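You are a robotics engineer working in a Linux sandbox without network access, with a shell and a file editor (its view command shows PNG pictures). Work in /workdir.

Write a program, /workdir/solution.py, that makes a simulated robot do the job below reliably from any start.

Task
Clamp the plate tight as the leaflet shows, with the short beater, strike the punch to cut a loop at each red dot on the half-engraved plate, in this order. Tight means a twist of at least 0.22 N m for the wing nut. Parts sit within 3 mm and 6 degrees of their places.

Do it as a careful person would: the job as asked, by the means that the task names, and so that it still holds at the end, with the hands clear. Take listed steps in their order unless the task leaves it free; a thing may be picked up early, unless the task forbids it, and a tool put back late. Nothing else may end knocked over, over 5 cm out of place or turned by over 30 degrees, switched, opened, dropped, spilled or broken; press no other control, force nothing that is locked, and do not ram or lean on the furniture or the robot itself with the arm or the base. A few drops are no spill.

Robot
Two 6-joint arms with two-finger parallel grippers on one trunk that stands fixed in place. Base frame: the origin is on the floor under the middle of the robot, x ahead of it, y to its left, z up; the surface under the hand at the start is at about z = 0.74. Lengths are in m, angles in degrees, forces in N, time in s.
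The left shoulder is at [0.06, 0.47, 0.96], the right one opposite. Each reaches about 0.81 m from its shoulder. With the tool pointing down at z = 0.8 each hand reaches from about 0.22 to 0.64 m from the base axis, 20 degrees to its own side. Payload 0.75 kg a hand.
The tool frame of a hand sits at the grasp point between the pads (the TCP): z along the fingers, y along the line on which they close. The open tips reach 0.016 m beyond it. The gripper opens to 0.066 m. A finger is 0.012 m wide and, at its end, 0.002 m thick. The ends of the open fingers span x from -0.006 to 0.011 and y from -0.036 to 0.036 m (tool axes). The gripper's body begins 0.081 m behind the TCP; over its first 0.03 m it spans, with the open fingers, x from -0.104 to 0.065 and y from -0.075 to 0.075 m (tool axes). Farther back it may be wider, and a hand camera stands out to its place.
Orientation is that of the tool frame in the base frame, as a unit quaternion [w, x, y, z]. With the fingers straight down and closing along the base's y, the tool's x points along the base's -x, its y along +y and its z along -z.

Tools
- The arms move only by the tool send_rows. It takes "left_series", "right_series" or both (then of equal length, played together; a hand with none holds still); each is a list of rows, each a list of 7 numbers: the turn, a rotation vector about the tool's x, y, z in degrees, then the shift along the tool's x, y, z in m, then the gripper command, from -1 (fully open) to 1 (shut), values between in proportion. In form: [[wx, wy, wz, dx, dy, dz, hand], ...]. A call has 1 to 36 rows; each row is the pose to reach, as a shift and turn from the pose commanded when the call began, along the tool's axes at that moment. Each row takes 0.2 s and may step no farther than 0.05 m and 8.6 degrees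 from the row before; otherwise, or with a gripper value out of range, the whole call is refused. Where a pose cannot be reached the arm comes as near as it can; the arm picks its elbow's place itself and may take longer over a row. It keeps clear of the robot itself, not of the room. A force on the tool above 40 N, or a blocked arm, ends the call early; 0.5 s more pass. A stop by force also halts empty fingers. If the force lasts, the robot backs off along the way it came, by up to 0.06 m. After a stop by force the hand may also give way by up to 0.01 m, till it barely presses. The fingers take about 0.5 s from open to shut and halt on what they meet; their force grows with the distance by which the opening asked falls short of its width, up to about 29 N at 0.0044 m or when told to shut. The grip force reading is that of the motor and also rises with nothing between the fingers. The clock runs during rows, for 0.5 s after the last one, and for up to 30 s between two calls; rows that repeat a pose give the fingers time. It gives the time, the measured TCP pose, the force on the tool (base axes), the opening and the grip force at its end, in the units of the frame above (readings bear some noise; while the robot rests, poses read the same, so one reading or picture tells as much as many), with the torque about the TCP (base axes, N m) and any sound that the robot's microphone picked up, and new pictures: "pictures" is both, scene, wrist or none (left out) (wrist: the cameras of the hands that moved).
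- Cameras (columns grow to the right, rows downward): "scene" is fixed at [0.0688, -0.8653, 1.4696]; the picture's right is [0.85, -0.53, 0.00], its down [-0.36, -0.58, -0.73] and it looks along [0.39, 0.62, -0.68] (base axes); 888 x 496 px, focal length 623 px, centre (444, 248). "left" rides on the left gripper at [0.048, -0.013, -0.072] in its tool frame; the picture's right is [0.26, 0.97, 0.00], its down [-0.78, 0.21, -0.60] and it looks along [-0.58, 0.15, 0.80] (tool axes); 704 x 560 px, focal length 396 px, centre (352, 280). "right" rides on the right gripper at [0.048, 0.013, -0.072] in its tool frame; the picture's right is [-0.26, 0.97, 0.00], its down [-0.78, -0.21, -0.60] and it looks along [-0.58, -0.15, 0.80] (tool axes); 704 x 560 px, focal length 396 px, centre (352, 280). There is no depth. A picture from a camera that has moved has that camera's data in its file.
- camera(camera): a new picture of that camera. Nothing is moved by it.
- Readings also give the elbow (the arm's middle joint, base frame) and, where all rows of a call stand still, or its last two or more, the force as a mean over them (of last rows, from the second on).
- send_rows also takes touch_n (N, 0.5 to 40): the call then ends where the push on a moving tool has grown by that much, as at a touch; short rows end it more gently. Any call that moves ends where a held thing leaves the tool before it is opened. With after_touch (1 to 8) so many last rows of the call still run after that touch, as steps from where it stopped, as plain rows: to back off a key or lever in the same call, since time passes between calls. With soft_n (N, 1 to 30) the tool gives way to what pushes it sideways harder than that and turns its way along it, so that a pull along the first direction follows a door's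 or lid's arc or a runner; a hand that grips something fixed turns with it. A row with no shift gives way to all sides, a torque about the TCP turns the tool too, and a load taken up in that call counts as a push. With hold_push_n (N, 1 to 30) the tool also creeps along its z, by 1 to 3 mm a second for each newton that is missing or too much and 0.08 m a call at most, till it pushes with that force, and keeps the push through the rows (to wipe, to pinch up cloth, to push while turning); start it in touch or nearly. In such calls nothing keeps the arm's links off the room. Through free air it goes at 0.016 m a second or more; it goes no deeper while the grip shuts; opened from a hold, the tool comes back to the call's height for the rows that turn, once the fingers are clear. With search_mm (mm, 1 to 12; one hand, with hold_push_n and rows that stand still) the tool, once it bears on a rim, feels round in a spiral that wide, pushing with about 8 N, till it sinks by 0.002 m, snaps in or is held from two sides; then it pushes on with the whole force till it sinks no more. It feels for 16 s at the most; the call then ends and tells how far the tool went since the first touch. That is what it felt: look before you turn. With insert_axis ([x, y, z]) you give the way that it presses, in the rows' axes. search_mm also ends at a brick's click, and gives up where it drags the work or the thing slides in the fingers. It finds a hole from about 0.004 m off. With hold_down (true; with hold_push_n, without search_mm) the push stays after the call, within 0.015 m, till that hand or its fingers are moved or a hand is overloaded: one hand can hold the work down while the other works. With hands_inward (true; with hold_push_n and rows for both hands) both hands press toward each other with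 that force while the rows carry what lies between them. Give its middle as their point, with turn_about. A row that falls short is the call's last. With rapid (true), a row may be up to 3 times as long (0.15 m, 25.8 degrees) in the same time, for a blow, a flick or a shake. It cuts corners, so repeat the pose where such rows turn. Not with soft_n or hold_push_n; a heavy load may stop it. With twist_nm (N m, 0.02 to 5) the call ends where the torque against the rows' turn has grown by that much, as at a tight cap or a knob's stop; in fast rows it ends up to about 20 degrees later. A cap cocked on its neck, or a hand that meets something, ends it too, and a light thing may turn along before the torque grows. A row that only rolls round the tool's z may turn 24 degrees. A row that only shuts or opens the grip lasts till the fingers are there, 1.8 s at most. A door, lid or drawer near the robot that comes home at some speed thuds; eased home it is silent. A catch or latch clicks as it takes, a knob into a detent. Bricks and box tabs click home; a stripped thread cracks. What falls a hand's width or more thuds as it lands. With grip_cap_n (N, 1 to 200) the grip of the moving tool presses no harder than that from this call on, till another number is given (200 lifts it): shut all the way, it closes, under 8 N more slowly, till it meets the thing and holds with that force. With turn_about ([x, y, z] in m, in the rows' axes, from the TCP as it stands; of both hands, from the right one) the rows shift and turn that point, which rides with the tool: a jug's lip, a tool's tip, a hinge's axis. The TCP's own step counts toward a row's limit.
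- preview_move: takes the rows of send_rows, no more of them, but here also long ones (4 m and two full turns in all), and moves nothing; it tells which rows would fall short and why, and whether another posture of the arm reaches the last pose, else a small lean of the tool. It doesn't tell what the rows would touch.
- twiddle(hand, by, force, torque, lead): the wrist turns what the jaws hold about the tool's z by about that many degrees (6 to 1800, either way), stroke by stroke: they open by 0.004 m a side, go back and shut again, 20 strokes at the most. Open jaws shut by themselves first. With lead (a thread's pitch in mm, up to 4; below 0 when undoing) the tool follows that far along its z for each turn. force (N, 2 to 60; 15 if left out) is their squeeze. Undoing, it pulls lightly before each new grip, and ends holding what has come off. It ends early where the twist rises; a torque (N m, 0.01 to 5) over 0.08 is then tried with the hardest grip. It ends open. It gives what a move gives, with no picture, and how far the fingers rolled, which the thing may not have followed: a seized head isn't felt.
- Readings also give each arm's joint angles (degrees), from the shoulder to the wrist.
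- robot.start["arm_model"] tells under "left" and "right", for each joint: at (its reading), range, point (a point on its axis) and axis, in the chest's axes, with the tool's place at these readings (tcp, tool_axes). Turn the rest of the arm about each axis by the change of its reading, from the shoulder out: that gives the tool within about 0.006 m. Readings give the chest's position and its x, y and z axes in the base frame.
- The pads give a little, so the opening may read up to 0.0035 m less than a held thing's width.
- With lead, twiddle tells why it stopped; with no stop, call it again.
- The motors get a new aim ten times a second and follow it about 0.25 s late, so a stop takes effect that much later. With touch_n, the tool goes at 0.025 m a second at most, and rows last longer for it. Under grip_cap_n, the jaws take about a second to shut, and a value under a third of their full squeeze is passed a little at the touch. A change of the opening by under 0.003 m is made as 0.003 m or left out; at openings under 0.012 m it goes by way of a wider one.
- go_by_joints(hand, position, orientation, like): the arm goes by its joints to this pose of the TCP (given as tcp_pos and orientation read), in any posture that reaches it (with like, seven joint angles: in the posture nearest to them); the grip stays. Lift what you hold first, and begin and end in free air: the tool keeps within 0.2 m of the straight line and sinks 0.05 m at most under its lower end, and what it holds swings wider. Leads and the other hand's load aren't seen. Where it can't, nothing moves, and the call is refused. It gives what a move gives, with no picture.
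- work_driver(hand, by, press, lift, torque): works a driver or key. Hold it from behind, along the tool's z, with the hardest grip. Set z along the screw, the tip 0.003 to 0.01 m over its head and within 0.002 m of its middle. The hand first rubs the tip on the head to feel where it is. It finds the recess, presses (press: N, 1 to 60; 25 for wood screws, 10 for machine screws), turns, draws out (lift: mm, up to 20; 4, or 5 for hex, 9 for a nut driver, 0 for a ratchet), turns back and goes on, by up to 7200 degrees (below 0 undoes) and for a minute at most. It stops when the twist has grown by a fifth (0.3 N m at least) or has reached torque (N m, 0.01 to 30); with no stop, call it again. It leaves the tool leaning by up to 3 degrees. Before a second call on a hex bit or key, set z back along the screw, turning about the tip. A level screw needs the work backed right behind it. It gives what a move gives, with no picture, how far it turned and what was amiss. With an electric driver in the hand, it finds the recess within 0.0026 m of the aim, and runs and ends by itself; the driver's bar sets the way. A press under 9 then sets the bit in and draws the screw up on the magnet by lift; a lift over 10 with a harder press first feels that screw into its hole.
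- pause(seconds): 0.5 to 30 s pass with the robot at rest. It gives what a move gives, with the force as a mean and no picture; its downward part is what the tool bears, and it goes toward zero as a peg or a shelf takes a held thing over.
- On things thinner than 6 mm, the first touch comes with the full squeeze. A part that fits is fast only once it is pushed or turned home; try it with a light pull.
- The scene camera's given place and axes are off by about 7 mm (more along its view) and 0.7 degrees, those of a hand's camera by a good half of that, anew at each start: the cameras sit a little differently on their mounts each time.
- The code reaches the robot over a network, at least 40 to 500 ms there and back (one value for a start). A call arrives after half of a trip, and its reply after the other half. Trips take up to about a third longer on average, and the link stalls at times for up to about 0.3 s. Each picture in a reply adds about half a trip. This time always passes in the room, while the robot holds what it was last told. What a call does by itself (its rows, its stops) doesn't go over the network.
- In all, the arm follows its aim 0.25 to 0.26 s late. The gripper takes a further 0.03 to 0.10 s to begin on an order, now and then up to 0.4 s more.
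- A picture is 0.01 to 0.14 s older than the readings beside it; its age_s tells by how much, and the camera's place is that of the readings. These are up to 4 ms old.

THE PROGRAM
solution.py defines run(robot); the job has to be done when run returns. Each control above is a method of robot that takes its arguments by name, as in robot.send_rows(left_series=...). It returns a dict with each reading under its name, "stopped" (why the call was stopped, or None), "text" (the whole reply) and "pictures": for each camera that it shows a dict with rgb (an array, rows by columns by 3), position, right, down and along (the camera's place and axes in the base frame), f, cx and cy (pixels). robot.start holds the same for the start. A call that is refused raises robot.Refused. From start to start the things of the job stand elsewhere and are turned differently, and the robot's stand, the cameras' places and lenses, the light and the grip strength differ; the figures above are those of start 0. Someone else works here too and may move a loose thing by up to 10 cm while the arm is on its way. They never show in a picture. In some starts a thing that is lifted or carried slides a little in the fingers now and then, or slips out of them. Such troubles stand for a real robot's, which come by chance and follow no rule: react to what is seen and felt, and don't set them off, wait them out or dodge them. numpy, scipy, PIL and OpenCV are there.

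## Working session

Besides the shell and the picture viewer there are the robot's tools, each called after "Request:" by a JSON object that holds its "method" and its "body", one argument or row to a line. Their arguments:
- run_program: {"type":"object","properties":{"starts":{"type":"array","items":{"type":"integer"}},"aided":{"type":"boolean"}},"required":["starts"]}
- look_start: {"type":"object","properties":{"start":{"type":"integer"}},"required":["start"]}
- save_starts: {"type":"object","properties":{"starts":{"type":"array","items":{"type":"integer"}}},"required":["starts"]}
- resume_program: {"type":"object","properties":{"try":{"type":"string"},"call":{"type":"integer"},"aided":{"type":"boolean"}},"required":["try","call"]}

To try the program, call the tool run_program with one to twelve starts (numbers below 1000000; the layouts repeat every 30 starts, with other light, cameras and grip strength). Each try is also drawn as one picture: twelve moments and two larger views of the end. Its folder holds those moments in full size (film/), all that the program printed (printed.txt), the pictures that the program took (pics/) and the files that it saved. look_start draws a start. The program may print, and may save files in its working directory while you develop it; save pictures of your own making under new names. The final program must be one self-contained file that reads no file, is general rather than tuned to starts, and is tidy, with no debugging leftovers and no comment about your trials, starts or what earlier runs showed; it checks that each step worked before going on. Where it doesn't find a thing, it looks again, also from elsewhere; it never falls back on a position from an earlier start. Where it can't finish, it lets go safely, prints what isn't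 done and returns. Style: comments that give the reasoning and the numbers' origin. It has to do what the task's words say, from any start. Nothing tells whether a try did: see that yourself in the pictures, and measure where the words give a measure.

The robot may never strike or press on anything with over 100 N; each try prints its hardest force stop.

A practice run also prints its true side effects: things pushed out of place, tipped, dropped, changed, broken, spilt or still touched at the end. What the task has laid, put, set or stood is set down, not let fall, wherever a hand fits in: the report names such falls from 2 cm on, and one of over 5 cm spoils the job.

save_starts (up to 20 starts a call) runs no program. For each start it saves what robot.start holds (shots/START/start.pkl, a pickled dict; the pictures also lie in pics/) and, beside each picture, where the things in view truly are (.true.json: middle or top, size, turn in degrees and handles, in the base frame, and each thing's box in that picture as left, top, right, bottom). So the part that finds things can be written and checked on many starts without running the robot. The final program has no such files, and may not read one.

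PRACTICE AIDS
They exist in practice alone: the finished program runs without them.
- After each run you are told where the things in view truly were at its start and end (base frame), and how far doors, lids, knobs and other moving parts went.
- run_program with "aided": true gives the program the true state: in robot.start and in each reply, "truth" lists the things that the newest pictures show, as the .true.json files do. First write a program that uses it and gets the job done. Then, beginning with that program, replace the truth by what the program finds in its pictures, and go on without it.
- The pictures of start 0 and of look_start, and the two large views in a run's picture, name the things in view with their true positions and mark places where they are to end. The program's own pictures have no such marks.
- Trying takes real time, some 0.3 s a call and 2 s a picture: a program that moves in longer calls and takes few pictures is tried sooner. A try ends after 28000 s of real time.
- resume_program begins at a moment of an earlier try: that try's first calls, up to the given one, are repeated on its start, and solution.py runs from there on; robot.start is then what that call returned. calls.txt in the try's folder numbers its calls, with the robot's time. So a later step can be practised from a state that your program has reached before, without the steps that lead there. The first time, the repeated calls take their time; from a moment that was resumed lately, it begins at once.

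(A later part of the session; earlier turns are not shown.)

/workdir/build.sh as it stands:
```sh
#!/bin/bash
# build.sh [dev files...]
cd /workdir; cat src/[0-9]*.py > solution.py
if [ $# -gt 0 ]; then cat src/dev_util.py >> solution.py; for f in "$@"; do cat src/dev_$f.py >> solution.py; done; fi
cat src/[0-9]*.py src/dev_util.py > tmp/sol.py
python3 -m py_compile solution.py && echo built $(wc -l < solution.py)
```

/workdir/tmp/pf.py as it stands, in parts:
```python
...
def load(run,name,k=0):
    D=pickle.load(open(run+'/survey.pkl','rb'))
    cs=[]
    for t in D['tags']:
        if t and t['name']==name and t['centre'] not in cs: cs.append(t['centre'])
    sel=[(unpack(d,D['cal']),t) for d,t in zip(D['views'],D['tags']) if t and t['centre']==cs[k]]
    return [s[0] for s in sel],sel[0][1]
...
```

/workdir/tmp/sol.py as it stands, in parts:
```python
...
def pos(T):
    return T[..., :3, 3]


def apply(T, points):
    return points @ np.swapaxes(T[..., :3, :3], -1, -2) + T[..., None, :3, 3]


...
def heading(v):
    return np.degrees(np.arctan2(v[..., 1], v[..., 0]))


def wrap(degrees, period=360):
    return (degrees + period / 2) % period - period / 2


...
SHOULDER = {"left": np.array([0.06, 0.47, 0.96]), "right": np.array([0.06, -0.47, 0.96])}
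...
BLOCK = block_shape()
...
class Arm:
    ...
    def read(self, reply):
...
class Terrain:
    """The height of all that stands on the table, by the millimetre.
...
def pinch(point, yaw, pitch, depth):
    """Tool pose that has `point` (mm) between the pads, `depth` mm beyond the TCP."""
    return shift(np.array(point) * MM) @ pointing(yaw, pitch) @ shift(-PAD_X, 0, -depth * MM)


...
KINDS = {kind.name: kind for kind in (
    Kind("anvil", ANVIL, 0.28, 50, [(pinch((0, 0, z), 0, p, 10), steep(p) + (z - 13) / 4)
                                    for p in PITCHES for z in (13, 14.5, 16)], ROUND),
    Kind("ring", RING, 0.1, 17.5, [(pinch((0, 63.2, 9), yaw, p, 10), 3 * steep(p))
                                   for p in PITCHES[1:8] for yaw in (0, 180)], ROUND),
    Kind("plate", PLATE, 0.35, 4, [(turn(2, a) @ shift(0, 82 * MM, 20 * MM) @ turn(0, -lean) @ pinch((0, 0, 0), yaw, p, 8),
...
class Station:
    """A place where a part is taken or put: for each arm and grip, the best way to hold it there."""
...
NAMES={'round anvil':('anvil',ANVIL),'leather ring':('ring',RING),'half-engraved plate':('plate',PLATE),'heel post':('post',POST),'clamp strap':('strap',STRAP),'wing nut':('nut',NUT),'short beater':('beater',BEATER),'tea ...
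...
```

```bash
cd /workdir; cat src/30_vision.py src/40_arm.py
```

```text
# ----------------------------------------------------------------------------------------------
# Fitting shapes to pictures
# ----------------------------------------------------------------------------------------------

def features(colours):
    """Lightness, redness and yellowness as log ratios, so that the light's strength drops out."""
    c = np.log(colours + 10)
    return np.stack([c.mean(-1), c[..., 0] - c[..., 1], c[..., 1] - c[..., 2]], -1)


def sample(image, uv):
    """The image at pixel positions of any array shape."""
    flat = uv.reshape(-1, 2).astype(np.float32)
    rows = np.resize(flat, (len(flat) // 1000 + 1, 1000, 2))
    values = cv2.remap(image, rows[..., 0], rows[..., 1], cv2.INTER_LINEAR, borderMode=cv2.BORDER_REPLICATE)
    return values.reshape(rows.shape[0] * 1000, -1)[:len(flat)].reshape(uv.shape[:-1] + image.shape[2:])


class View:
    """A picture from a hand camera, with the arm's state when it was taken."""

    def __init__(self, arm, picture):
        self.arm, self.motors, self.opening = arm, arm.motors.copy(), arm.opening
        self.image = cv2.GaussianBlur(picture["rgb"].astype(np.float32), (0, 0), 0.6)
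        self.f = picture["f"]
        self.centre = np.array([picture["cx"], picture["cy"]]) - 0.5     # pixels count from their middles
        self.locate()

    def locate(self):
        """Takes the camera's place from the arm's latest calibration."""
        self.tool = fk(self.arm.side, self.motors + self.arm.offsets)
        self.camera = self.tool @ self.arm.mount

    def project(self, points):
        v = (points - pos(self.camera)) @ self.camera[:3, :3]
        return v[..., :2] / np.maximum(v[..., 2:], 0.005) * self.f + self.centre

    def inside(self, uv, border=0.0):
        size = np.array(self.image.shape[1::-1])
        return ((uv > border) & (uv < size - 1 - border)).all(-1)

    def on_plane(self, uv, z):
        """Where the rays through these pixels meet the level plane at height z."""
        d = (np.asarray(uv, float) - self.centre) / self.f
        rays = np.concatenate([d, np.ones(d.shape[:-1] + (1,))], -1) @ self.camera[:3, :3].T
        return pos(self.camera) + rays * ((z - pos(self.camera)[2]) / np.minimum(rays[..., 2:], -1e-3))

    def fingers(self):
        return [(SLIM_FINGER, self.tool @ T) for T in both_fingers(self.opening)]

    def hidden(self, points, others=(), margin=1.5 * MM):
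        """Which points lie behind the camera's own fingers or behind other (solid, pose) pairs."""
        hidden = np.zeros(len(points), bool)
        for solid, T in self.fingers() + list(others):
            back = inv(T)
            hidden |= solid.hides(apply(back, pos(self.camera)[None])[0], apply(back, points), margin)
        return hidden

    def find_edges(self, uv, normals, contrasts, reach):
        """Along each normal, the offset in pixels of the best edge within reach, and its strength."""
        t = np.arange(-reach - 2.5, reach + 2.51, 0.5)
        line = uv[:, None] + t[:, None] * normals[:, None]
        along = (normals[:, ::-1] * [1, -1])[:, None]
        profile = sum(sample(self.image, line + s * along) for s in (-1, 0, 1)) / 3
        F = features(profile)
        step = (F[:, 1:-9] + F[:, 3:-7] - F[:, 7:-3] - F[:, 9:-1]) / 2
        # Where no contrast is known any step counts, less the gentle slope of a shadow round it.
        slope = (F[:, :-10] + F[:, 1:-9] - F[:, 3:-7] - F[:, 2:-8]
                 + F[:, 7:-3] + F[:, 8:-2] - F[:, 9:-1] - F[:, 10:]) / 2
        strength = np.where(contrasts.any(1)[:, None], (step * contrasts[:, None]).sum(-1),
                            np.linalg.norm((step - 0.5 * slope) * [1.5, 1.5, 1], axis=-1))
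        t = t[5:-5]
        best = np.argmax(strength * (1 - 0.4 * (t / reach) ** 2), 1)
        k = np.arange(len(best))
        # The logarithm would pull an edge to its dark side, so the plain colours place it.
        window = profile[k[:, None], best[:, None] + np.arange(1, 10)]
        fall = np.einsum("nkc,nc->nk", window[:, :-1] - window[:, 1:], window[:, 0] - window[:, -1])
        fall = np.maximum(fall, 0) ** 2
        fine = fall @ (np.arange(8) - 3.5) * 0.5 / (fall.sum(1) + 1e-9)
        return t[best] + fine, strength[k, best]


def outline(view, shape, T, spacing=4.0):
    """Points on a shape's edges as a view sees it: in its own frame, with normals and contrasts."""
    eye = apply(inv(T), pos(view.camera)[None])[0]
    found = []
    for solid in shape.outlined:
        uv = view.project(apply(T, solid.corners))
        a = cv2.convexHull(uv.astype(np.float32), returnPoints=False)[:, 0]
        b = np.roll(a, -1)
        length = np.linalg.norm(uv[b] - uv[a], axis=1)
        ends = np.cumsum(length)
        s = np.arange(0, ends[-1], max(spacing, ends[-1] / 150))
        k = np.searchsorted(ends, s, side="right")
        part = (1 - (ends[k] - s) / length[k])[:, None]
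        points = solid.corners[a[k]] * (1 - part) + solid.corners[b[k]] * part
        normals = unit((uv[b] - uv[a])[k][:, ::-1] * [1, -1])
        normals *= np.sign(((uv[a[k]] - uv.mean(0)) * normals).sum(1))[:, None]
        keep = np.ones(len(points), bool)
        for other in shape.solids:
            if other is not solid:
                # Outlines of one material merge, so there the solid behind counts too.
                merge = other.contrast == solid.contrast
                keep &= ~other.hides(eye, eye + (points - eye) * (2 if merge else 0.99), 0.2 * MM)
        found.append((points[keep], normals[keep], solid.contrast))
    for rim in shape.rims:
        if (eye - rim.centre)[2] * rim.facing <= 0:
            continue
        pixels = 2 * np.pi * rim.radius * view.f / np.linalg.norm(eye - rim.centre)
        out = circle(1, 0, n=int(np.clip(pixels / spacing, 12, 200)))
        points = rim.centre + rim.radius * out
        toward = (unit(eye - points) * out).sum(1)
        keep = {"near": toward > 0.03, "far": toward < -0.03, "all": toward > -2}[rim.half]
        for solid in shape.solids:
            if solid.depth(rim.centre) > MM or rim.radius > 0.1:
                keep &= ~solid.hides(eye, eye + (points - eye) * 0.98, 0.2 * MM)
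        uv = view.project(apply(T, points))
        normals = unit((np.roll(uv, 1, 0) - np.roll(uv, -1, 0))[:, ::-1] * [1, -1])
        normals *= np.sign(((view.project(apply(T, points + 1e-4 * out)) - uv) * normals).sum(1))[:, None]
        found.append((points[keep], normals[keep], rim.contrast))
    return (np.concatenate([p for p, _, _ in found]), np.concatenate([n for _, n, _ in found]),
            np.concatenate([np.tile(c or (0, 0, 0), (len(p), 1)) for p, _, c in found]))


class Fit:
    """A fitted pose; `match` is the share of the `count` expected edge points that were found."""

    def __init__(self, pose, match, count, information):
        self.pose, self.match, self.count, self.information = pose, match, count, information


def freedom(shifts, turns, axes=np.eye(4)):
    """How far a fit may stray from its guess (mm, degrees, along some axes), as an information matrix."""
    A = np.kron(np.eye(2), axes[:3, :3])
    return A @ np.diag(np.r_[np.array(shifts) * MM, np.radians(turns)] ** -2.0) @ A.T


def fit_shape(views, shape, guess, prior, reaches=(12, 8, 5, 3, 3), others=(), start=None):
    """Moves a shape from a guessed pose till its outline lies on the edges in the views."""
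    T = (guess if start is None else start).copy()
    match, count, H = 0.0, 0, prior
    for reach in reaches:
        pairs, count = [], 0
        for view in views:
            points, normals, contrasts = outline(view, shape, T)
            uv = view.project(apply(T, points))
            seen = view.inside(uv, 4)
            seen[seen] = ~view.hidden(apply(T, points[seen]), others)
            if seen.sum() >= 4:
                offsets, strength = view.find_edges(uv[seen], normals[seen], contrasts[seen], reach)
                edge = strength > 0.12                  # about four times the grain
                target = uv[seen] + offsets[:, None] * normals[seen]
                pairs.append((view, points[seen][edge], normals[seen][edge], target[edge]))
                count += seen.sum()
        if not pairs:
            return Fit(T, 0.0, 0, prior)
        for _ in range(4):
            residual, slopes = [], []
            for view, points, normals, target in pairs:
                P = apply(T, points)
                v = (P - pos(view.camera)) @ view.camera[:3, :3]
                g = np.c_[normals, -(normals * v[:, :2]).sum(1) / v[:, 2]] * (view.f / v[:, 2:])
                g = g @ view.camera[:3, :3].T
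                residual.append(((view.project(P) - target) * normals).sum(1))
                slopes.append(np.c_[g, np.cross(P - pos(T), g)])
            residual, slopes = np.concatenate(residual), np.concatenate(slopes)
            # Neighbouring points share their errors, so they count with three times their scatter.
            scatter = max(0.5, reach / 5)
            weight = 1 / (1 + (residual / scatter) ** 2) / (3 * scatter) ** 2
            H = slopes.T * weight @ slopes + prior
            strayed = np.r_[pos(T) - pos(guess), untwist(T @ inv(guess))[3:]]
            step = -np.linalg.solve(H, slopes.T * weight @ residual + prior @ strayed)
            T = about(pos(T), twist(step)) @ T
        match = (abs(residual) < 1.2).sum() / count
    return Fit(T, match, count, H)


class Chart:
    """A level plane as a grid, onto which views are laid so that searches are in metres."""

    def __init__(self, low, high, z, cell):
        x, y = (np.arange(a, b, cell) for a, b in zip(low, high))
        self.points = np.stack(np.broadcast_arrays(x[:, None], y[None], z), -1)
        self.cell = cell

    def lay(self, view):
        """The view's features on the grid, and where the grid is in sight."""
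        uv = view.project(self.points)
        clear = np.ones(view.image.shape[:2], np.float32)
        for solid, T in view.fingers():
            corners = np.clip(view.project(apply(T, solid.corners)), -3000, 3000)
            cv2.fillConvexPoly(clear, cv2.convexHull(corners.astype(np.int32)), 0)
        clear = cv2.erode(clear, np.ones((13, 13)))
        return features(sample(view.image, uv)), (sample(clear, uv) > 0.99) & view.inside(uv, 2)

    def band(self, values, seen, inner, outer):
        """Mean of the values seen between two radii (mm) round each cell, and the share seen."""
        n = int(outer * MM / self.cell) + 1
        r = np.hypot(*np.mgrid[-n:n + 1, -n:n + 1]) * self.cell / MM
        kernel = ((r >= inner) & (r <= outer)).astype(np.float32)
        total, share = (cv2.filter2D(a.astype(np.float32), -1, kernel / kernel.sum(),
                                     borderType=cv2.BORDER_CONSTANT) for a in (values * seen, seen))
        return total / np.maximum(share, 0.05), share

    def peak(self, score):
        return self.points[np.unravel_index(np.argmax(score), score.shape)]


# ----------------------------------------------------------------------------------------------
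# Moving an arm. Plans are in true joint angles; the motors read these less the calibrated
# offsets, and are commanded that much further as their friction will hold them back.
# ----------------------------------------------------------------------------------------------

def quaternion_pose(p, q):
    T = shift(p)
    T[:3, :3] = Rotation.from_quat([*q[1:], q[0]]).as_matrix()
    return T


class Arm:
    def __init__(self, robot, side):
        self.robot, self.side = robot, side
        self.offsets = np.zeros(6)
        self.load = 0.0                         # kg in the hand
        self.grip = -1.0
        self.learned = np.zeros((2, 6))         # lag beyond the model, going up and going down
        self.way = np.zeros(6)                  # the way each joint last went
        self.read(robot.start)
        picture = robot.start["pictures"][side]
        camera = shift(picture["position"])
        axes = np.array([picture[k] for k in ("right", "down", "along")]).T
        camera[:3, :3] = Rotation.from_matrix(axes).as_matrix()
        self.nominal_mount = inv(self.reported) @ camera
        self.mount = self.nominal_mount.copy()
        self.command, self.command_q = self.reported, self.motors.copy()

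    # -- readings --

    def read(self, reply):
        self.reply, s = reply, self.side
        self.reported = quaternion_pose(reply[s + "_tcp_pos"], reply[s + "_orientation"])
        self.opening, self.force = reply[s + "_gripper_width"], np.array(reply[s + "_ft_force"])
        # The angles are rounded to 0.1 degrees, which is 1 mm at the tool; the pose refines them.
        q = np.delete(reply[s + "_joint angles"], 2) * JOINT_SIGN[s]
        T = fk(s, q)
        miss = np.r_[pos(self.reported) - pos(T), untwist(self.reported @ inv(T))[3:]]
        weight = 1 / np.array([1e-4] * 3 + [1e-3] * 3)
        J = jacobian(s, q) * weight[:, None]
        self.motors = q + np.linalg.solve(J.T @ J + np.eye(6) / 0.05 ** 2, J.T @ (miss * weight))

    @property
    def q(self):
        return self.motors + self.offsets

    @property
    def tool(self):
        return fk(self.side, self.q)

    def look(self):
        """A picture with the arm at rest."""
        return View(self, self.send([self.command] * 2, pictures="wrist")["pictures"][self.side])

    # -- commands --

    def sync(self, q):
        """Goes to a posture by an absolute command; rows are relative, so this anchors them."""
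        T = fk(self.side, q - self.offsets)
        x, y, z, w = Rotation.from_matrix(T[:3, :3]).as_quat().tolist()
        like = np.insert(q * JOINT_SIGN[self.side], 2, 0).tolist()
        self.read(self.robot.go_by_joints(hand=self.side, position=pos(T).tolist(),
                                          orientation=[w, x, y, z], like=like))
        self.command, self.command_q, self.way = T, q - self.offsets, np.zeros(6)

    def send(self, poses, **options):
        """Commands these poses, one a row, in as many calls as it takes."""
        for first in range(0, len(poses), 36):
            batch = poses[first:first + 36]
            steps = untwist(inv(self.command) @ np.array(batch))
            rows = np.c_[np.degrees(steps[:, 3:]), steps[:, :3], np.full(len(batch), self.grip)]
            self.read(self.robot.send_rows(**{self.side + "_series": rows.tolist()}, **options))
            if self.reply["stopped"]:
                # After a stop the robot takes the measured pose as its command.
                self.command, self.command_q, self.way = self.reported, self.motors.copy(), np.zeros(6)
                raise Failed(f"the {self.side} arm was stopped: {self.reply['stopped']}")
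            self.command = batch[-1]
        return self.reply

    def lag(self, q, way):
        """Degrees by which each motor comes to rest off its command, going one way or the other.

        Measured in slow moves through free air; it grows with the torque that a joint bears.
        """
        g = gravity_torque(self.side, q, self.load)
        up = [-0.17, 0.085 * g[1] - 0.4, -0.25, 0.5 * g[3] - 0.22, 0.5 * g[4] - 0.27, -0.15]
        down = [0.17, 0.26 * g[1] + 0.65, 0.26 * g[2], 0.5 * g[3] + 0.22, 0.5 * g[4] + 0.33, 0.15]
        return np.where(way > 0, up + self.learned[0], down + self.learned[1])

    def follow(self, path, speed=0.03, learn=True, hold=1, **options):
        """Moves through true joint postures, at so many metres a row at the most."""
        q, command_q, way = self.q, self.command_q, self.way
        poses, goals = [self.command], []
        for goal in path:
            change = goal - q
            moves = abs(change) > 0.04          # half an encoder step
            way = np.where(moves, np.sign(change), way)
            span = untwist(inv(fk(self.side, q)) @ fk(self.side, goal))
            rows = int(np.ceil(max(np.linalg.norm(span[:3]) / speed, abs(change).max() / speed / 300, 1)))
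            for k in range(1, rows + 1):
                via = q + change * k / rows
                aim = np.where(moves, via - self.offsets - self.lag(via, way), command_q)
                # A row may step 0.05 m and 8.6 degrees.
                span = untwist(inv(poses[-1]) @ fk(self.side, aim))
                n = int(max(np.linalg.norm(span[:3]) / 0.045, np.degrees(np.linalg.norm(span[3:])) / 8)) + 1
                poses += [fk(self.side, command_q + (aim - command_q) * i / n) for i in range(1, n + 1)]
                command_q = aim
            q = np.where(moves, goal, q)
            goals.append(change)
        self.send(poses[1:] + poses[-1:] * hold, **options)
        self.command_q, self.way = command_q, way
        if learn:
            # Only slow last legs show the friction; fast ones overshoot.
            clean = (abs(goals[-1]) > 0.15) & (abs(goals[-1]).max() < 8)
            miss = np.clip(self.q - q, -0.5, 0.5) * clean * 0.4
            self.learned += [miss * (way > 0), miss * (way < 0)]
            self.learned = np.clip(self.learned, -0.8, 0.8)

    def set_grip(self, opening, **options):
        """Opens or shuts the fingers to so many metres, with the arm at rest."""
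        self.grip = float(np.clip(1 - 2 * opening / MAX_OPENING, -1, 1))
        self.send([self.command] * 3, **options)
```

```bash
cd /workdir; cat src/50_calib.py src/60_plan.py
```

```text
# ----------------------------------------------------------------------------------------------
# Calibration. The block is fixed and its shape is known, so each picture of it tells where the
# camera truly is. Constant joint offsets and a shifted camera mount explain that to 0.3 mm.
# ----------------------------------------------------------------------------------------------

BLOCK_TOP = TABLE + BLOCK_HEIGHT * MM


def spot_block(view, near=None):
    """Finds the block in one view by its brown disc, pale middle ring and brass sockets."""
    low, high = ((0.15, -0.45), (0.85, 0.45)) if near is None else (near[:2] - 0.22, near[:2] + 0.22)
    chart = Chart(low, high, BLOCK_TOP + 4 * MM, 2 * MM)
    F, seen = chart.lay(view)
    ring, ring_seen = chart.band(F[..., 0], seen, 29, 50)
    wood = np.maximum(chart.band(F[..., 0], seen, 0, 22)[0], chart.band(F[..., 0], seen, 57, 75)[0])
    disc, disc_seen = chart.band(F[..., 1], seen, 60, 145)
    brown = disc - chart.band(F[..., 1], seen, 158, 180)[0]
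    score = np.minimum(ring - wood, 0.7) + 2 * brown - (ring_seen < 0.5) - (disc_seen < 0.3)
    if score.max() < 0.4:
        return None
    centre = chart.peak(score) * [1, 1, 0] + BLOCK_TOP * EZ
    yaws = np.arange(-60, 60, 1.5)
    rims = np.concatenate([circle(11, SOCKET_HEIGHT, polar(SOCKET_CIRCLE, a), 16) for a in STATIONS]) * MM
    brass = cv2.GaussianBlur(features(view.image) @ np.array([0.2, -0.5, 1], np.float32), (0, 0), 4)
    yaw = yaws[sample(brass, view.project(apply(shift(centre) @ turn(2, yaws), rims))).mean(1).argmax()]
    guess = shift(centre) @ turn(2, yaw)
    fit = fit_shape([view], BLOCK, guess, freedom([15] * 3, [4] * 3), (18, 14, 10, 6, 4, 3, 3))
    return fit if fit.match > 0.6 and fit.count > 120 else None


def spot_fingers(views):
    """Where the camera sits on the hand, from the open fingers' outline: the mount and its weights.

    The fingers stay put from view to view, so the mean of the views shows them on a plain ground.
    """
    view = copy.copy(views[0])
    view.image, view.camera = np.mean([v.image for v in views], 0), view.arm.nominal_mount
    edges = np.concatenate([np.linspace(a, b, 16) for a, b in FINGER_EDGES]) * MM
    ways = np.repeat([np.subtract(b, a) for a, b in FINGER_EDGES], 16, 0) * MM / 50
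    points, ahead = (np.concatenate([apply(T, edges + sign * k * ways) for T, sign in
                                     zip(both_fingers(view.opening), (1, -1))]) for k in (0, 1))
    normals = unit((view.project(points) - view.project(ahead))[:, ::-1] * [1, -1])
    light = cv2.GaussianBlur(features(view.image)[..., 0], (0, 0), 1.5)
    shifts = np.mgrid[-10:11, -10:11, -12:13].reshape(3, -1).T * MM
    uv = view.project(points + shifts[:, None])
    steps = np.clip(sample(light, uv + 2 * normals) - sample(light, uv - 2 * normals), -0.2, 0.4)
    x = np.r_[shifts[(steps * view.inside(uv)).mean(1).argmax()], 0, 0, 0]
    sizes = np.r_[[4 * MM] * 3, np.radians([0.25] * 3)]
    for reach in (6, 4, 3):
        uv = view.project(apply(twist(x), points))
        offsets, strength = view.find_edges(uv, normals, np.tile(SLIM_FINGER.contrast, (len(uv), 1)), reach)
        found = (strength > 0.15) & view.inside(uv, 5)

        def misses(x):
            gap = ((view.project(apply(twist(x), points)) - uv) * normals).sum(1) - offsets
            return np.r_[gap[found] / 0.5, x / sizes]

        result = least_squares(misses, x, loss="cauchy", x_scale=sizes)
        x = result.x
    if (abs(result.fun[:-6]) < 1).sum() < 0.6 * len(points):
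        return None
    return inv(twist(x)) @ view.camera, np.linalg.cholesky(result.jac.T @ result.jac).T / 2


class Calibration:
    def __init__(self, arms):
        self.arms = arms
        self.sightings = []                     # (side, motors, block as the camera saw it, weights)
        self.mounts = {}                        # side: (mount from the fingers' outline, weights)
        self.block = None
        self.x = np.zeros(4 + 12 * len(arms))

    def add(self, view, fit):
        # The encoders' steps of 0.09 degrees blur each camera pose by about 0.4 mm and 0.08 degrees.
        spread = inv(fit.information) + inv(freedom([0.4] * 3, [0.08] * 3))
        self.sightings.append((view.arm.side, view.motors, inv(view.camera) @ fit.pose,
                               np.linalg.cholesky(inv(spread)).T))
        if self.block is None:
            self.x[:4] = *pos(fit.pose)[:2], BLOCK_TOP, heading(fit.pose[:3, 0])
        self.solve()

    def unpack(self, x):
        arms = {}
        for k, (side, arm) in enumerate(self.arms.items()):
            own = x[4 + 12 * k:16 + 12 * k]
            arms[side] = own[:6], twist(np.r_[own[6:9] * MM, np.radians(own[9:])]) @ arm.nominal_mount
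        return shift(x[:3]) @ turn(2, x[3]), arms

    def solve(self):
        # Expected sizes: offsets of the three big joints, of the wrist, mount shift (mm) and turn.
        sizes = np.tile([0.3] * 3 + [2.5] * 3 + [4] * 3 + [0.25] * 3, len(self.arms))
        groups = {side: [np.array(c) for c in zip(*[s[1:] for s in self.sightings if s[0] == side])]
                  for side in self.arms}

        def misses(x):
            block, arms = self.unpack(x)
            out = [x[4:] / sizes, [(x[2] - BLOCK_TOP) / (0.5 * MM)]]
            out += [weights @ untwist(mount @ inv(arms[side][1])) for side, (mount, weights) in self.mounts.items()]
            for side, group in groups.items():
                if group:
                    motors, seen, weights = group
                    T = fk(side, motors + arms[side][0]) @ arms[side][1] @ seen
                    miss = np.c_[pos(T) - pos(block), untwist(T @ inv(block))[:, 3:]]
                    out.append(np.einsum("nij,nj->ni", weights, miss).ravel())
            return np.concatenate(out)

        result = least_squares(misses, self.x, loss="soft_l1", f_scale=2, x_scale=np.r_[[MM] * 3, 0.2, sizes])
        self.x, self.misfit = result.x, np.sqrt(np.mean(result.fun ** 2))
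        self.block, arms = self.unpack(self.x)
        for side, arm in self.arms.items():
            arm.offsets, arm.mount = arms[side]


def viewpoint(arm, target, distance, yaw, pitch, lean=0.0):
    """Tool pose whose camera has a target just above the middle of its picture, clear of the fingers."""
    axes = turn(2, yaw) @ turn(0, lean) @ pointing(0, pitch)
    sight = arm.mount @ shift(distance * unit(np.array([0, -0.15, 1])))
    return shift(target - pos(axes @ sight)) @ axes


# ----------------------------------------------------------------------------------------------
# Planning. The far side of the block is at the very end of both arms' reach, so the way a part
# is taken decides whether it can be put there; where no grip suits both ends it is set down and
# taken anew.
# ----------------------------------------------------------------------------------------------

def disc(radius):
    return cv2.getStructuringElement(cv2.MORPH_ELLIPSE, (2 * radius + 1, 2 * radius + 1))


class Terrain:
    """The height of all that stands on the table, by the millimetre.

    What is above it can also be reached from straight above, so one test covers the way in too.
    """
    CORNER, SIZE = np.array([0.1, -0.85]), np.array([900, 1700])

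    def __init__(self, things):
        height = np.full(self.SIZE, TABLE, np.float32)
        for shape, T in things:
            for solid in shape.solids:
                cells = (apply(T, solid.corners)[:, :2] - self.CORNER) / MM
                low, high = (np.clip(c, 0, self.SIZE).astype(int) for c in (cells.min(0), cells.max(0) + 2))
                x, y = np.mgrid[low[0]:high[0], low[1]:high[1]] * MM + self.CORNER[:, None, None]
                top = solid.roof(T, x, y)
                if shape.hollow:
                    inside = np.hypot(x - T[0, 3], y - T[1, 3]) < shape.hollow[0] * MM
                    top[inside] = T[2, 3] + shape.hollow[1] * MM
                patch = height[low[0]:high[0], low[1]:high[1]]
                np.maximum(patch, top, out=patch)
        # Things are grown by what the arm's aim may be off at best (2 mm) and as a rule (7 mm).
        self.tight, self.wide = cv2.dilate(height, disc(2)), cv2.dilate(height, disc(7))

    def gap(self, heights, T, points):
        """For each pose, how far the lowest of these points is above the ground under it."""
        gaps = []
        for first in range(0, len(T), 500):
            P = apply(T[first:first + 500].astype(np.float32), points.astype(np.float32))
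            i, j = (np.clip((P[..., k] - self.CORNER[k]) / MM + 0.5, 0, self.SIZE[k] - 1).astype(int)
                    for k in (0, 1))
            gaps.append((P[..., 2] - heights[i, j]).min(-1))
        return np.concatenate(gaps) if gaps else np.zeros(0)


FINGER_SKIN = cover(FINGER, 7 * MM)
BODY_SKIN = np.concatenate([cover(solid, 14 * MM) for solid in HAND_BODY])


def finger_points(*openings):
    return np.concatenate([apply(T, FINGER_SKIN) for opening in openings for T in both_fingers(opening)])


def pose_costs(side, T, terrain, openings, lift=0.04):
    """How awkward each tool pose is: about 0 with room all round, infinite if it cannot be had."""
    flat = T.reshape(-1, 4, 4)
    costs = np.full(len(flat), np.inf)
    room = joint_room(ik(side, flat))
    k = np.flatnonzero(room > 1.5)
    room = np.minimum(room[k], joint_room(ik(side, shift(lift * EZ) @ flat[k])) + 1)
    k, room = k[room > 1.5], room[room > 1.5]
    fingers = finger_points(*openings)
    corners = np.concatenate([solid.corners for solid in HAND_BODY])
    for heights, points, least in ((terrain.tight, corners, 2), (terrain.tight, fingers, 0.4),
                                   (terrain.wide, BODY_SKIN, 2)):
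        gap = terrain.gap(heights, flat[k], points)
        k, room, gap = (a[gap > least * MM] for a in (k, room, gap))
    costs[k] = (1.5 * np.exp(-room / 6) + np.exp(-gap / (6 * MM))
                + 0.8 * (terrain.gap(terrain.wide, flat[k], fingers) < 0))
    return costs.reshape(T.shape[:-2])


def pinch(point, yaw, pitch, depth):
    """Tool pose that has `point` (mm) between the pads, `depth` mm beyond the TCP."""
    return shift(np.array(point) * MM) @ pointing(yaw, pitch) @ shift(-PAD_X, 0, -depth * MM)


class Kind:
    """What a sort of part looks like and how it is handled.

    `grips`: (tool pose in the part's frame, cost); `width`: what the fingers span in them;
    `alike`: turns that leave it looking the same; `rests`: the ways it lies on a flat top.
    """

    def __init__(self, name, shape, mass, width, grips, alike, rests=(np.eye(4),)):
        self.name, self.shape, self.mass, self.width = name, shape, mass, width * MM
        self.grips, self.grip_costs = (np.array(column) for column in zip(*grips))
        self.alike, self.rests = np.reshape(alike, (-1, 4, 4)), rests
        self.wide = min(self.width + 14 * MM, MAX_OPENING)      # opening on the way to it
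        self.loose = self.width + 5 * MM                        # opening that lets it go


def resting(shape, T):
    """The turn T, with the shape's middle over the origin and its lowest point at height zero."""
    T = shift(-apply(T, shape.middle[None])[0]) @ T
    return shift(0, 0, -apply(T, shape.corners)[:, 2].min()) @ T


ROUND = turn(2, np.arange(0, 360, 7.5))
HALF_TURN = turn(2, [0, 180])
PITCHES = (-40, -30, -20, -10, 0, 10, 20, 30, 38, 44, 48, 52, 56, 60)


def steep(pitch):
    """A steep hand gives its camera the best view and is the stiffest."""
    return (pitch / 55) ** 2


KINDS = {kind.name: kind for kind in (
    Kind("anvil", ANVIL, 0.28, 50, [(pinch((0, 0, z), 0, p, 10), steep(p) + (z - 13) / 4)
                                    for p in PITCHES for z in (13, 14.5, 16)], ROUND),
    Kind("ring", RING, 0.1, 17.5, [(pinch((0, 63.2, 9), yaw, p, 10), 3 * steep(p))
                                   for p in PITCHES[1:8] for yaw in (0, 180)], ROUND),
    Kind("plate", PLATE, 0.35, 4, [(turn(2, a) @ shift(0, 82 * MM, 20 * MM) @ turn(0, -lean) @ pinch((0, 0, 0), yaw, p, 8),
                                    3 * steep(p) + abs(lean - 12) / 15)
                                   for a in range(0, 360, 6) for p in (-20, 0, 20) for yaw in (0, 180)
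                                   for lean in (4, 12)], np.eye(4)),
    Kind("post", POST, 0.08, 18, [(pinch((0, 0, z), 0, p, d), steep(p) + (z - 27) / 20 + (d - 6) / 12)
                                  for p in PITCHES for z, d in ((27, 6), (33, 9), (36, 12))], ROUND),
    Kind("strap", STRAP, 0.05, 18, [(pinch((x, 0, z), 0, p, 11), steep(p) + (x / 25) ** 2 + (z - 7) / 5)
                                    for p in PITCHES for x in (-26, -18, -9, 0, 9, 18) for z in (7, 8.5)], HALF_TURN),
    Kind("nut", NUT, 0.03, 41, [(pinch((0, 0, 18), 90, p, d), steep(p) / 3 + (d - 7) / 8)
                                for p in range(-115, 116, 5) for d in (7, 13, 15)], HALF_TURN,
         (np.eye(4), resting(NUT, turn(0, 110)))),
)}


class Station:
    """A place where a part is taken or put: for each arm and grip, the best way to hold it there."""

    def __init__(self, kind, poses, terrain, openings, slack=None):
        """`poses`: the part's poses that will do; `slack`: what each costs beyond the rest."""
        self.poses = (np.reshape(poses, (-1, 1, 4, 4)) @ kind.alike).reshape(-1, 4, 4)
        tools = self.poses[None] @ kind.grips[:, None]
        costs = np.array([pose_costs(side, tools, terrain, openings) for side in SIDES])
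        if slack is not None:
            costs += np.repeat(slack, len(kind.alike))
        self.choice, self.costs = costs.argmin(-1), costs.min(-1)


class Move:
    """One arm takes a part at one pose and puts it at another, in one grip."""

    def __init__(self, kind, first, second):
        costs = first.costs + second.costs + kind.grip_costs
        best = np.unravel_index(np.argmin(costs), costs.shape)
        self.cost, self.side, self.grip = costs[best], SIDES[best[0]], kind.grips[best[1]]
        self.start, self.end = first.poses[first.choice[best]], second.poses[second.choice[best]]


def parking_poses(kind, terrain, block, rng):
    """Random poses on free, level patches of the table or the block that the arms can reach."""
    room = int(kind.shape.radius / MM) + 10
    patch = np.ones((2 * room + 1,) * 2)
    while True:
        spot = np.array([rng.uniform(0.25 + room * MM / 2, 0.6), rng.uniform(-0.45, 0.4)])
        if rng.random() < 0.5:
            spot[1] = rng.normal(0, 0.12)       # both arms reach the middle
        i, j = ((spot - terrain.CORNER) / MM).astype(int)
        heights = terrain.tight[i - room:i + room + 1, j - room:j + room + 1]
        if heights.shape == patch.shape and np.ptp(heights[disc(room) > 0]) < 1.5 * MM:
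            rest = kind.rests[rng.integers(len(kind.rests)) if rng.random() < 0.3 else 0]
            yield shift(*spot, heights[room, room]) @ turn(2, rng.uniform(0, 360)) @ rest


REGRASP = 2.5                                   # cost of setting a part down on the way


def plan_move(kind, pose, goals, slack, terrain, block, rng):
    """The first move of the cheapest chain that brings a part to a goal; and whether it ends there."""
    start = Station(kind, pose, terrain, (kind.width, kind.wide))
    goal = Station(kind, goals, terrain, (kind.width, kind.loose), slack)
    best = Move(kind, start, goal)
    cost, arrives, stops = best.cost, True, []
    if not np.isfinite(start.costs.min() + goal.costs.min()):
        raise Failed(f"no arm reaches the {kind.name}" + ("'s place" if np.isfinite(start.costs.min()) else ""))
    spots = parking_poses(kind, terrain, block, rng)
    least = (start.costs + kind.grip_costs).min() + (goal.costs + kind.grip_costs).min() + REGRASP
    while cost > least + 0.02 * len(stops) and len(stops) < 300:
        stop = Station(kind, next(spots), terrain, (kind.width, kind.wide))
        stop.reach, stop.rest = Move(kind, start, stop), Move(kind, stop, goal).cost
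        chains = [(stop, stop.rest + REGRASP)]
        for other in stops:
            link = (stop.costs + other.costs + kind.grip_costs).min() + 2 * REGRASP
            chains += [(stop, link + other.rest), (other, link + stop.rest)]
        for first, rest in chains:
            if first.reach.cost + rest < cost:
                best, cost, arrives = first.reach, first.reach.cost + rest, False
        stops.append(stop)
    if not np.isfinite(cost):
        raise Failed(f"no way was found to bring the {kind.name} to its place")
    best.total, best.searched = cost, len(stops)
    return best, arrives
```

```bash
cd /workdir; cat src/dev_util.py src/dev_survey.py src/dev_close.py; cat tmp/p1.py; cat tmp/c1.py; ls runs | tail -5; ls runs/015_start80; cat shots/0/*scene*.true.json | head -c 3000
```

```text
import pickle
np.set_printoptions(linewidth=200, suppress=True, precision=2)
def draw(view, things, scale=1, crop=None, size=None):
    """things: list of (shape, T). returns BGR image"""
    im = np.clip(view.image, 0, 255).astype(np.uint8)[:, :, ::-1].copy()
    o = np.zeros(2)
    if crop is not None:
        c = view.project(np.asarray(crop[0], float)[None])[0]; w = int(crop[1] * view.f / np.linalg.norm(crop[0] - pos(view.camera)))
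        o = np.clip(np.round(c - w), -5000, 5000); M = np.float32([[1, 0, -o[0]], [0, 1, -o[1]]]); im = cv2.warpAffine(im, M, (2 * w, 2 * w))
        scale = (size or 400) / (2 * w)
    im = cv2.resize(im, None, fx=scale, fy=scale, interpolation=cv2.INTER_CUBIC if scale > 1 else cv2.INTER_AREA)
    for shape, T in things:
        P, n, c = outline(view, shape, T, 4.0)
        if not len(P): continue
        W = apply(T, P); hid = view.hidden(W)
        for uv, h in zip(view.project(W), hid):
            x = ((uv - o + .5) * scale - .5) * 16
            if abs(x).max() < 1e6: cv2.circle(im, (int(x[0]), int(x[1])), 14, (0, 0, 255) if h else (0, 255, 0), -1, cv2.LINE_AA, 4)
    return im
def mont(ims, cols, scale=1.0):
    ims = [cv2.resize(i, None, fx=scale, fy=scale, interpolation=cv2.INTER_AREA) for i in ims]
    h = max(i.shape[0] for i in ims); w = max(i.shape[1] for i in ims); rows = (len(ims) + cols - 1) // cols
    M = np.zeros((rows * h, cols * w, 3), np.uint8)
    for k, i in enumerate(ims): M[k // cols * h:k // cols * h + i.shape[0], k % cols * w:k % cols * w + i.shape[1]] = i
    return M
class FakeArm:
    pass
def pack(v):
    return dict(side=v.arm.side, motors=v.motors, opening=v.opening, rgb=v.rgb, f=v.f, c=v.centre, offsets=v.arm.offsets.copy(), mount=v.arm.mount.copy())
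def unpack(d, cal=None):
    a = FakeArm(); a.side, a.motors, a.opening = d['side'], d['motors'], d['opening']
    a.offsets, a.mount = (d['offsets'], d['mount']) if cal is None else cal[d['side']]
    return View(a, dict(rgb=d['rgb'], f=d['f'], cx=d['c'][0] + .5, cy=d['c'][1] + .5))
_vinit = View.__init__
def _init(self, arm, picture):
    _vinit(self, arm, picture); self.rgb = picture['rgb']
View.__init__ = _init
HOME_Q=np.array([0,-25,115,0,80,0.])
def dev_calibrate(robot,V=None):
    arms={s:Arm(robot,s) for s in SIDES}; cal=Calibration(arms); truth={}
    def look(a):
        v=a.look()
        if V is not None: V.append(v)
        for t in a.reply.get('truth',[]): truth[(t['name'],tuple(t['centre']))]=t
        return v
    for t in robot.start.get('truth',[]): truth[(t['name'],tuple(t['centre']))]=t
    for s,a in arms.items(): a.sync(HOME_Q)
    for s,sg in (('right',1),('left',-1)):
        a=arms[s]
        for yaw,pitch,lean,d in ((25,-5,0,.40),(-10,5,10,.30),(120,-10,-20,.27),(45,15,-10,.24),(-35,-15,15,.27)):
            tgt=np.array([.47,-.03,.77]) if cal.block is None else pos(cal.block)
            for k in range(12):
                T=viewpoint(a,tgt,d,yaw*sg,pitch,lean*sg)
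                rad=unit((tgt-SHOULDER[s])*[1,1,0]); T=about(tgt,twist(np.r_[0,0,0,np.radians(-4*k)*np.cross(EZ,rad)]))@T
                q=ik(s,T)
                if joint_room(q)>3: break
            if joint_room(q)<0: continue
            a.follow([q],0.04); v=look(a)
            f=spot_block(v,None if cal.block is None else pos(cal.block))
            if f: cal.add(v,f)
        a.follow([HOME_Q],0.04)
    return arms,cal,truth,look
NAMES={'round anvil':('anvil',ANVIL),'leather ring':('ring',RING),'half-engraved plate':('plate',PLATE),'heel post':('post',POST),'clamp strap':('strap',STRAP),'wing nut':('nut',NUT),'short beater':('beater',BEATER),'teal punch':('punch',PUNCH),'punch stand':('stand',STAND),'leaflet':('leaflet',LEAFLET)}
def truth_pose(t):
    n,sh=NAMES[t['name']]
    return n,sh,shift(t['centre'])@turn(2,t['yaw']+(90 if n in('plate','leaflet') else 0))@turn(0,t['tilt'] if n!='punch' else 0)@shift(-sh.middle)
def run(robot):
    arms={s:Arm(robot,s) for s in SIDES}; cal=Calibration(arms); V=[]; truth={}
    def look(a):
        v=a.look(); V.append(v)
        for t in a.reply.get('truth',[]): truth[(t['name'],tuple(t['centre']))]=t
        return v
    for t in robot.start.get('truth',[]): truth[(t['name'],tuple(t['centre']))]=t
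    for s,a in arms.items(): a.sync(HOME_Q)
    for s,sg in (('right',1),('left',-1)):
        a=arms[s]; n0=len(V)
        for yaw,pitch,lean,d in ((25,-5,0,.40),(-10,5,10,.30),(120,-10,-20,.27),(45,15,-10,.24),(-35,-15,15,.27)):
            tgt=np.array([.47,-.03,.77]) if cal.block is None else pos(cal.block)
            for k in range(12):
                T=viewpoint(a,tgt,d,yaw*sg,pitch,lean*sg); 
                rad=unit((tgt-SHOULDER[s])*[1,1,0]); T=about(tgt,twist(np.r_[0,0,0,np.radians(-4*k)*np.cross(EZ,rad)]))@T
                q=ik(s,T)
                if joint_room(q)>3: break
            if joint_room(q)<0: continue
            a.follow([q],0.044); v=look(a)
            f=spot_block(v,None if cal.block is None else pos(cal.block))
            if f: cal.add(v,f)
        m=spot_fingers(V[n0:])
        if m: cal.mounts[s]=m; cal.solve()
        else: print('no fingers')
        for x,y in (((.66,.15),(.68,.34),(.62,.52),(.40,.54),(.40,.36),(.36,.18)) if s=='right' else ((.64,.18),(.64,.38),(.44,.44),(.40,.22))):
            for pitch in range(-15,40,3):
                tg=np.array([x,-sg*y,.75]); T=viewpoint(a,tg,.36,heading(tg-SHOULDER[s]),pitch); q=ik(s,T)
                if joint_room(q)>3: break
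            if joint_room(q)<0: continue
            a.follow([q],0.044); look(a)
        if s=='right': a.follow([HOME_Q],0.044)
    print(len(cal.sightings),cal.misfit.round(2),cal.x[:4]*[1e3,1e3,1e3,1])
    pickle.dump(dict(views=[pack(v) for v in V],cal={s:(a.offsets,a.mount) for s,a in arms.items()},block=cal.block,truth=list(truth.values())),open('survey.pkl','wb'))
def run(robot):
    V=[]; arms,cal,truth,look=dev_calibrate(robot,V); tags=[None]*len(V)
    for s in ('left','right'):
        a=arms[s]
        if s=='left':
            a.follow([ik(s,viewpoint(a,np.array([.6,.35,.75]),.36,-10,-3))],.04); look(a); tags.append(None)
        done={}
        for t in sorted(truth.values(),key=lambda t:np.linalg.norm(np.array(t['centre'])-SHOULDER[s])):
            c=np.array(t['centre']); n=t['name']
            if (c[1]>0.05)!=(s=='left') or n in('leaflet','punch stand') or done.get(n,0)>=(2 if n=='wing nut' else 1): continue
            done[n]=done.get(n,0)+1
            d={'half-engraved plate':.2,'leather ring':.19,'short beater':.26,'teal punch':.21}.get(n,.15)
            h=heading(c-SHOULDER[s])
            for yaw,pitch in ((0,-25),(0,25),(80,-25),(-80,-25),(60,15),(-60,15),(140,-20)):
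                T=viewpoint(a,c,d,h+yaw,pitch); q=ik(s,T)
                if joint_room(q)<1: continue
                low=min(apply(T,x.corners)[:,2].min() for x in HAND_BODY+[FINGER])
                if low<.80 : T=shift(0,0,.8-low)@T
                q=ik(s,T); up=ik(s,shift(0,0,.95-T[2,3])@T)
                if joint_room(q)<1 or joint_room(up)<1: continue
                a.follow([up,q],.04); look(a); tags.append(t); a.follow([up],.04,hold=0)
        a.follow([HOME_Q],.04)
    pickle.dump(dict(views=[pack(v) for v in V],tags=tags,cal={s:(a.offsets,a.mount) for s,a in arms.items()},block=cal.block,truth=list(truth.values())),open('survey.pkl','wb'))
    print(cal.x,cal.misfit)
from sol import *
import time,sys
L=pickle.load(open('layouts.pkl','rb'))
def leaning(T,most,pivot=0):
    tilts=[(0,0)]+[(a,t) for t in most for a in range(0,360,45)]
    return [T@turn(2,a)@turn(0,t)@turn(2,-a) for a,t in tilts],np.array([t*.2 for a,t in tilts])
for k in map(int,sys.argv[1:]):
    B=L[k]['block']; B=shift(.455,-.115,.77) if B is None else shift(B[0,3],B[1,3],.77)
    if k==14: B=shift(.512,-.012,.77)
    P=[]
    for t in L[k]['truth']:
        n,sh,T=truth_pose(t)
        if not any(m==n and np.linalg.norm(pos(U)-pos(T))<.02 for m,s,U in P): P.append([n,sh,T])
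    if not any(p[0]=='leaflet' for p in P): P.append(['leaflet',LEAFLET,shift(B[0,3]+.235,B[1,3]-.03,.74)])
    jobs=[('anvil',[B],None),('ring',[B],None),('plate',[B@shift(0,0,.012)],None)]
    jobs+=[('post',*leaning(B@turn(2,a)@shift(.135,0,0),(4,8) if a==0 else ())) for a in STATIONS]
    jobs+=[('strap',[B@turn(2,a)@shift(.108,0,.04)@turn(2,y) for y in (0,4,-4)],np.array([0,1,1.])) for a in STATIONS]
    jobs+=[('nut',B@turn(2,a)@shift(.108,0,.065)@turn(2,np.arange(0,180,10)),None) for a in STATIONS]
    done=set(); rng=np.random.default_rng(0); print('layout',k,pos(B))
    for name,goals,slack in jobs:
        c=[i for i,p in enumerate(P) if p[0]==name and i not in done]
        if not c: print('  no',name); continue
        i=c[0]; done.add(i); t0=time.time(); out=[]
        ter=Terrain([(BLOCK,B)]+[(p[1],p[2]) for j,p in enumerate(P) if j!=i])
        try:
            for m in range(4):
                mv,arr=plan_move(KINDS[name],P[i][2],goals,slack,ter,B,rng); P[i][2]=mv.end
                a,b=mv.start@mv.grip,mv.end@mv.grip
                out.append('%s c%.1f/%.1f n%d tilt %d>%d room %d>%d%s'%(mv.side[0],mv.cost,mv.total,mv.searched,angle_between(a[:3,2],-EZ),angle_between(b[:3,2],-EZ),joint_room(ik(mv.side,a)),joint_room(ik(mv.side,b)),' lean %d'%angle_between(mv.end[:3,2],EZ) if arr else ' at %s'%pos(mv.end)))
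                if arr: break
        except Failed as e: out.append('FAIL '+str(e)); P[i][2]=goals[0]
        print('  ',name,' | '.join(out),'%.1fs'%(time.time()-t0))
from sol import *
def recal(run,n=99):
    D=pickle.load(open(run+'/survey.pkl','rb'))
    arms={}
    for s in SIDES:
        r=FakeArm(); r.start=pickle.load(open('../shots/0/start.pkl','rb')); arms[s]=Arm(r,s)
    cal=Calibration(arms); V=[]
    for d in D['views']:
        a=arms[d['side']]; a.motors,a.opening=d['motors'],d['opening']; V.append(View(a,dict(rgb=d['rgb'],f=d['f'],cx=d['c'][0]+.5,cy=d['c'][1]+.5)))
    for s in SIDES:
        m,w=spot_fingers([v for v in V if v.arm.side==s][:4]); cal.mounts[s]=m,w; print(s,untwist(m@inv(arms[s].nominal_mount))*[1e3,1e3,1e3,57,57,57])
    for v in V[:n]:
        v.locate(); f=spot_block(v,pos(D['block']))
        if f and f.count>250: cal.add(v,f)
    for v in V: v.locate()
    print(len(cal.sightings),cal.misfit,cal.x[:4]*[1e3,1e3,1e3,1]); print(cal.x[4:16]); print(cal.x[16:])
    return D,V,cal
SH={'clamp strap':(STRAP,0),'wing nut':(NUT,110),'leather ring':(RING,0),'half-engraved plate':(PLATE,0),'short beater':(BEATER,0)}
def truthT(t):
    sh,tilt=SH[t['name']]; return sh,shift(t['centre'])@turn(2,t['yaw']+(90 if sh is PLATE else 0))@turn(0,tilt)@shift(-sh.middle)
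if __name__=='__main__':
  for run in('runs/012_start0','runs/011_start24'):
    D,V,cal=recal(run)
    for t in D['truth']:
        if t['name'] not in SH: continue
        sh,T=truthT(t)
        for s in SIDES:
            W=[v for v in V if v.arm.side==s and np.linalg.norm(pos(v.camera)-pos(T))<.42 and v.inside(v.project(pos(T)[None]),20)[0] and not v.hidden(pos(T)[None])[0]]
            if not W: continue
            f=fit_shape(W,sh,T,freedom([6]*3,[1,1,5]),(16,12,8,5,4,3))
            print(t['name'],s,len(W),t['centre'],(apply(f.pose,sh.middle[None])[0]-t['centre'])*1e3,round(f.match,2))
015_start85
015_start86
015_start87
015_start88
015_start89
calls.txt
film
film.png
pics
printed.txt
solution.py
survey.pklcat: 'shots/0/*scene*.true.json': No such file or directory
```

View /workdir/start0/pics/000_scene.png

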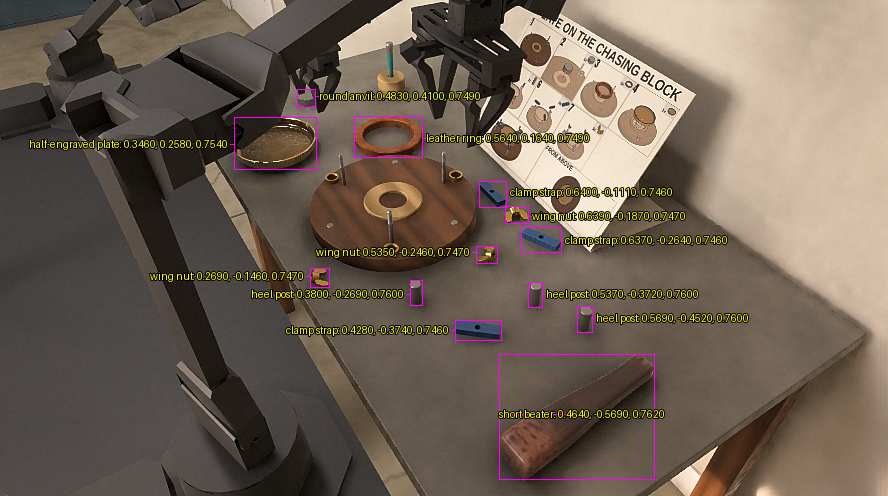

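```bash
cd /workdir; python3 - <<'E'
import re
s=open('src/60_plan.py').read()
s=s.replace("pinch((0, 63.2, 9), yaw, p, 10)","pinch((0, 63.2, 12.5), yaw, p, 11)")
open('src/60_plan.py','w').write(s)
E
./build.sh; cd tmp; cat > p2.py <<'E'
from sol import *
L=pickle.load(open('layouts.pkl','rb'))
SH={n:s for n,s in NAMES.values()}
for k in range(30):
    B=L[k]['block']; P=L[k]['parts']; out=[]
    for i,(n,T) in enumerate(P):
        if n not in KINDS: continue
        ter=Terrain([(BLOCK,B)]+[(SH[m],U) for j,(m,U) in enumerate(P) if j!=i])
        kd=KINDS[n]; st=Station(kd,T,ter,(kd.width,kd.wide)); c=(st.costs+kd.grip_costs).min()
        if c>2.5:
            c0=apply(T,kd.shape.middle[None])[0]; s='left' if c0[1]>0.05 else 'right'
            r=c0-SHOULDER[s]
            out.append('%s c%.1f (%.2f,%.2f) d%.3f rel%d blk%d'%(n,c,*c0[:2],np.hypot(*r[:2]),wrap(heading(T[:3,0])-heading(r),180),np.hypot(*(c0-pos(B))[:2])*1e3-151))
    print(k,' | '.join(out))
E
time python3 p2.py
```

```text
built 974
0 strap cinf (0.64,-0.11) d0.682 rel55 blk44 | strap cinf (0.64,-0.26) d0.613 rel-86 blk124
1 
2 
3 nut cinf (0.72,-0.48) d0.663 rel-60 blk272 | nut cinf (0.68,-0.16) d0.695 rel49 blk33
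4 
5 
6 
7 
8 strap cinf (0.65,-0.10) d0.695 rel-20 blk54
9 nut c2.7 (0.62,-0.30) d0.591 rel79 blk187
10 
11 
12 nut c3.1 (0.62,-0.30) d0.583 rel26 blk96
13 nut cinf (0.63,-0.04) d0.712 rel-80 blk43
14 strap cinf (0.75,-0.33) d0.702 rel-67 blk251
15 strap cinf (0.64,-0.11) d0.683 rel-10 blk48 | strap c2.5 (0.74,-0.27) d0.714 rel-22 blk233
16 nut cinf (0.65,-0.23) d0.637 rel13 blk70
17 nut c3.4 (0.35,-0.27) d0.356 rel-89 blk32
18 nut cinf (0.70,-0.27) d0.675 rel-40 blk208
19 nut c3.0 (0.62,-0.22) d0.613 rel-64 blk40
20 
21 
22 
23 nut cinf (0.68,-0.15) d0.700 rel48 blk112
24 nut cinf (0.69,-0.36) d0.637 rel-89 blk289 | nut cinf (0.65,-0.12) d0.687 rel-85 blk57
25 
26 nut cinf (0.76,-0.26) d0.725 rel48 blk240
27 post c3.3 (0.65,-0.01) d0.742 rel-44 blk45
28 nut cinf (0.66,-0.26) d0.632 rel-72 blk169
29 nut cinf (0.74,-0.37) d0.689 rel82 blk240 | nut cinf (0.65,-0.25) d0.632 rel53 blk94
real	1m59.312s
user	1m31.789s
sys	0m27.549s
```

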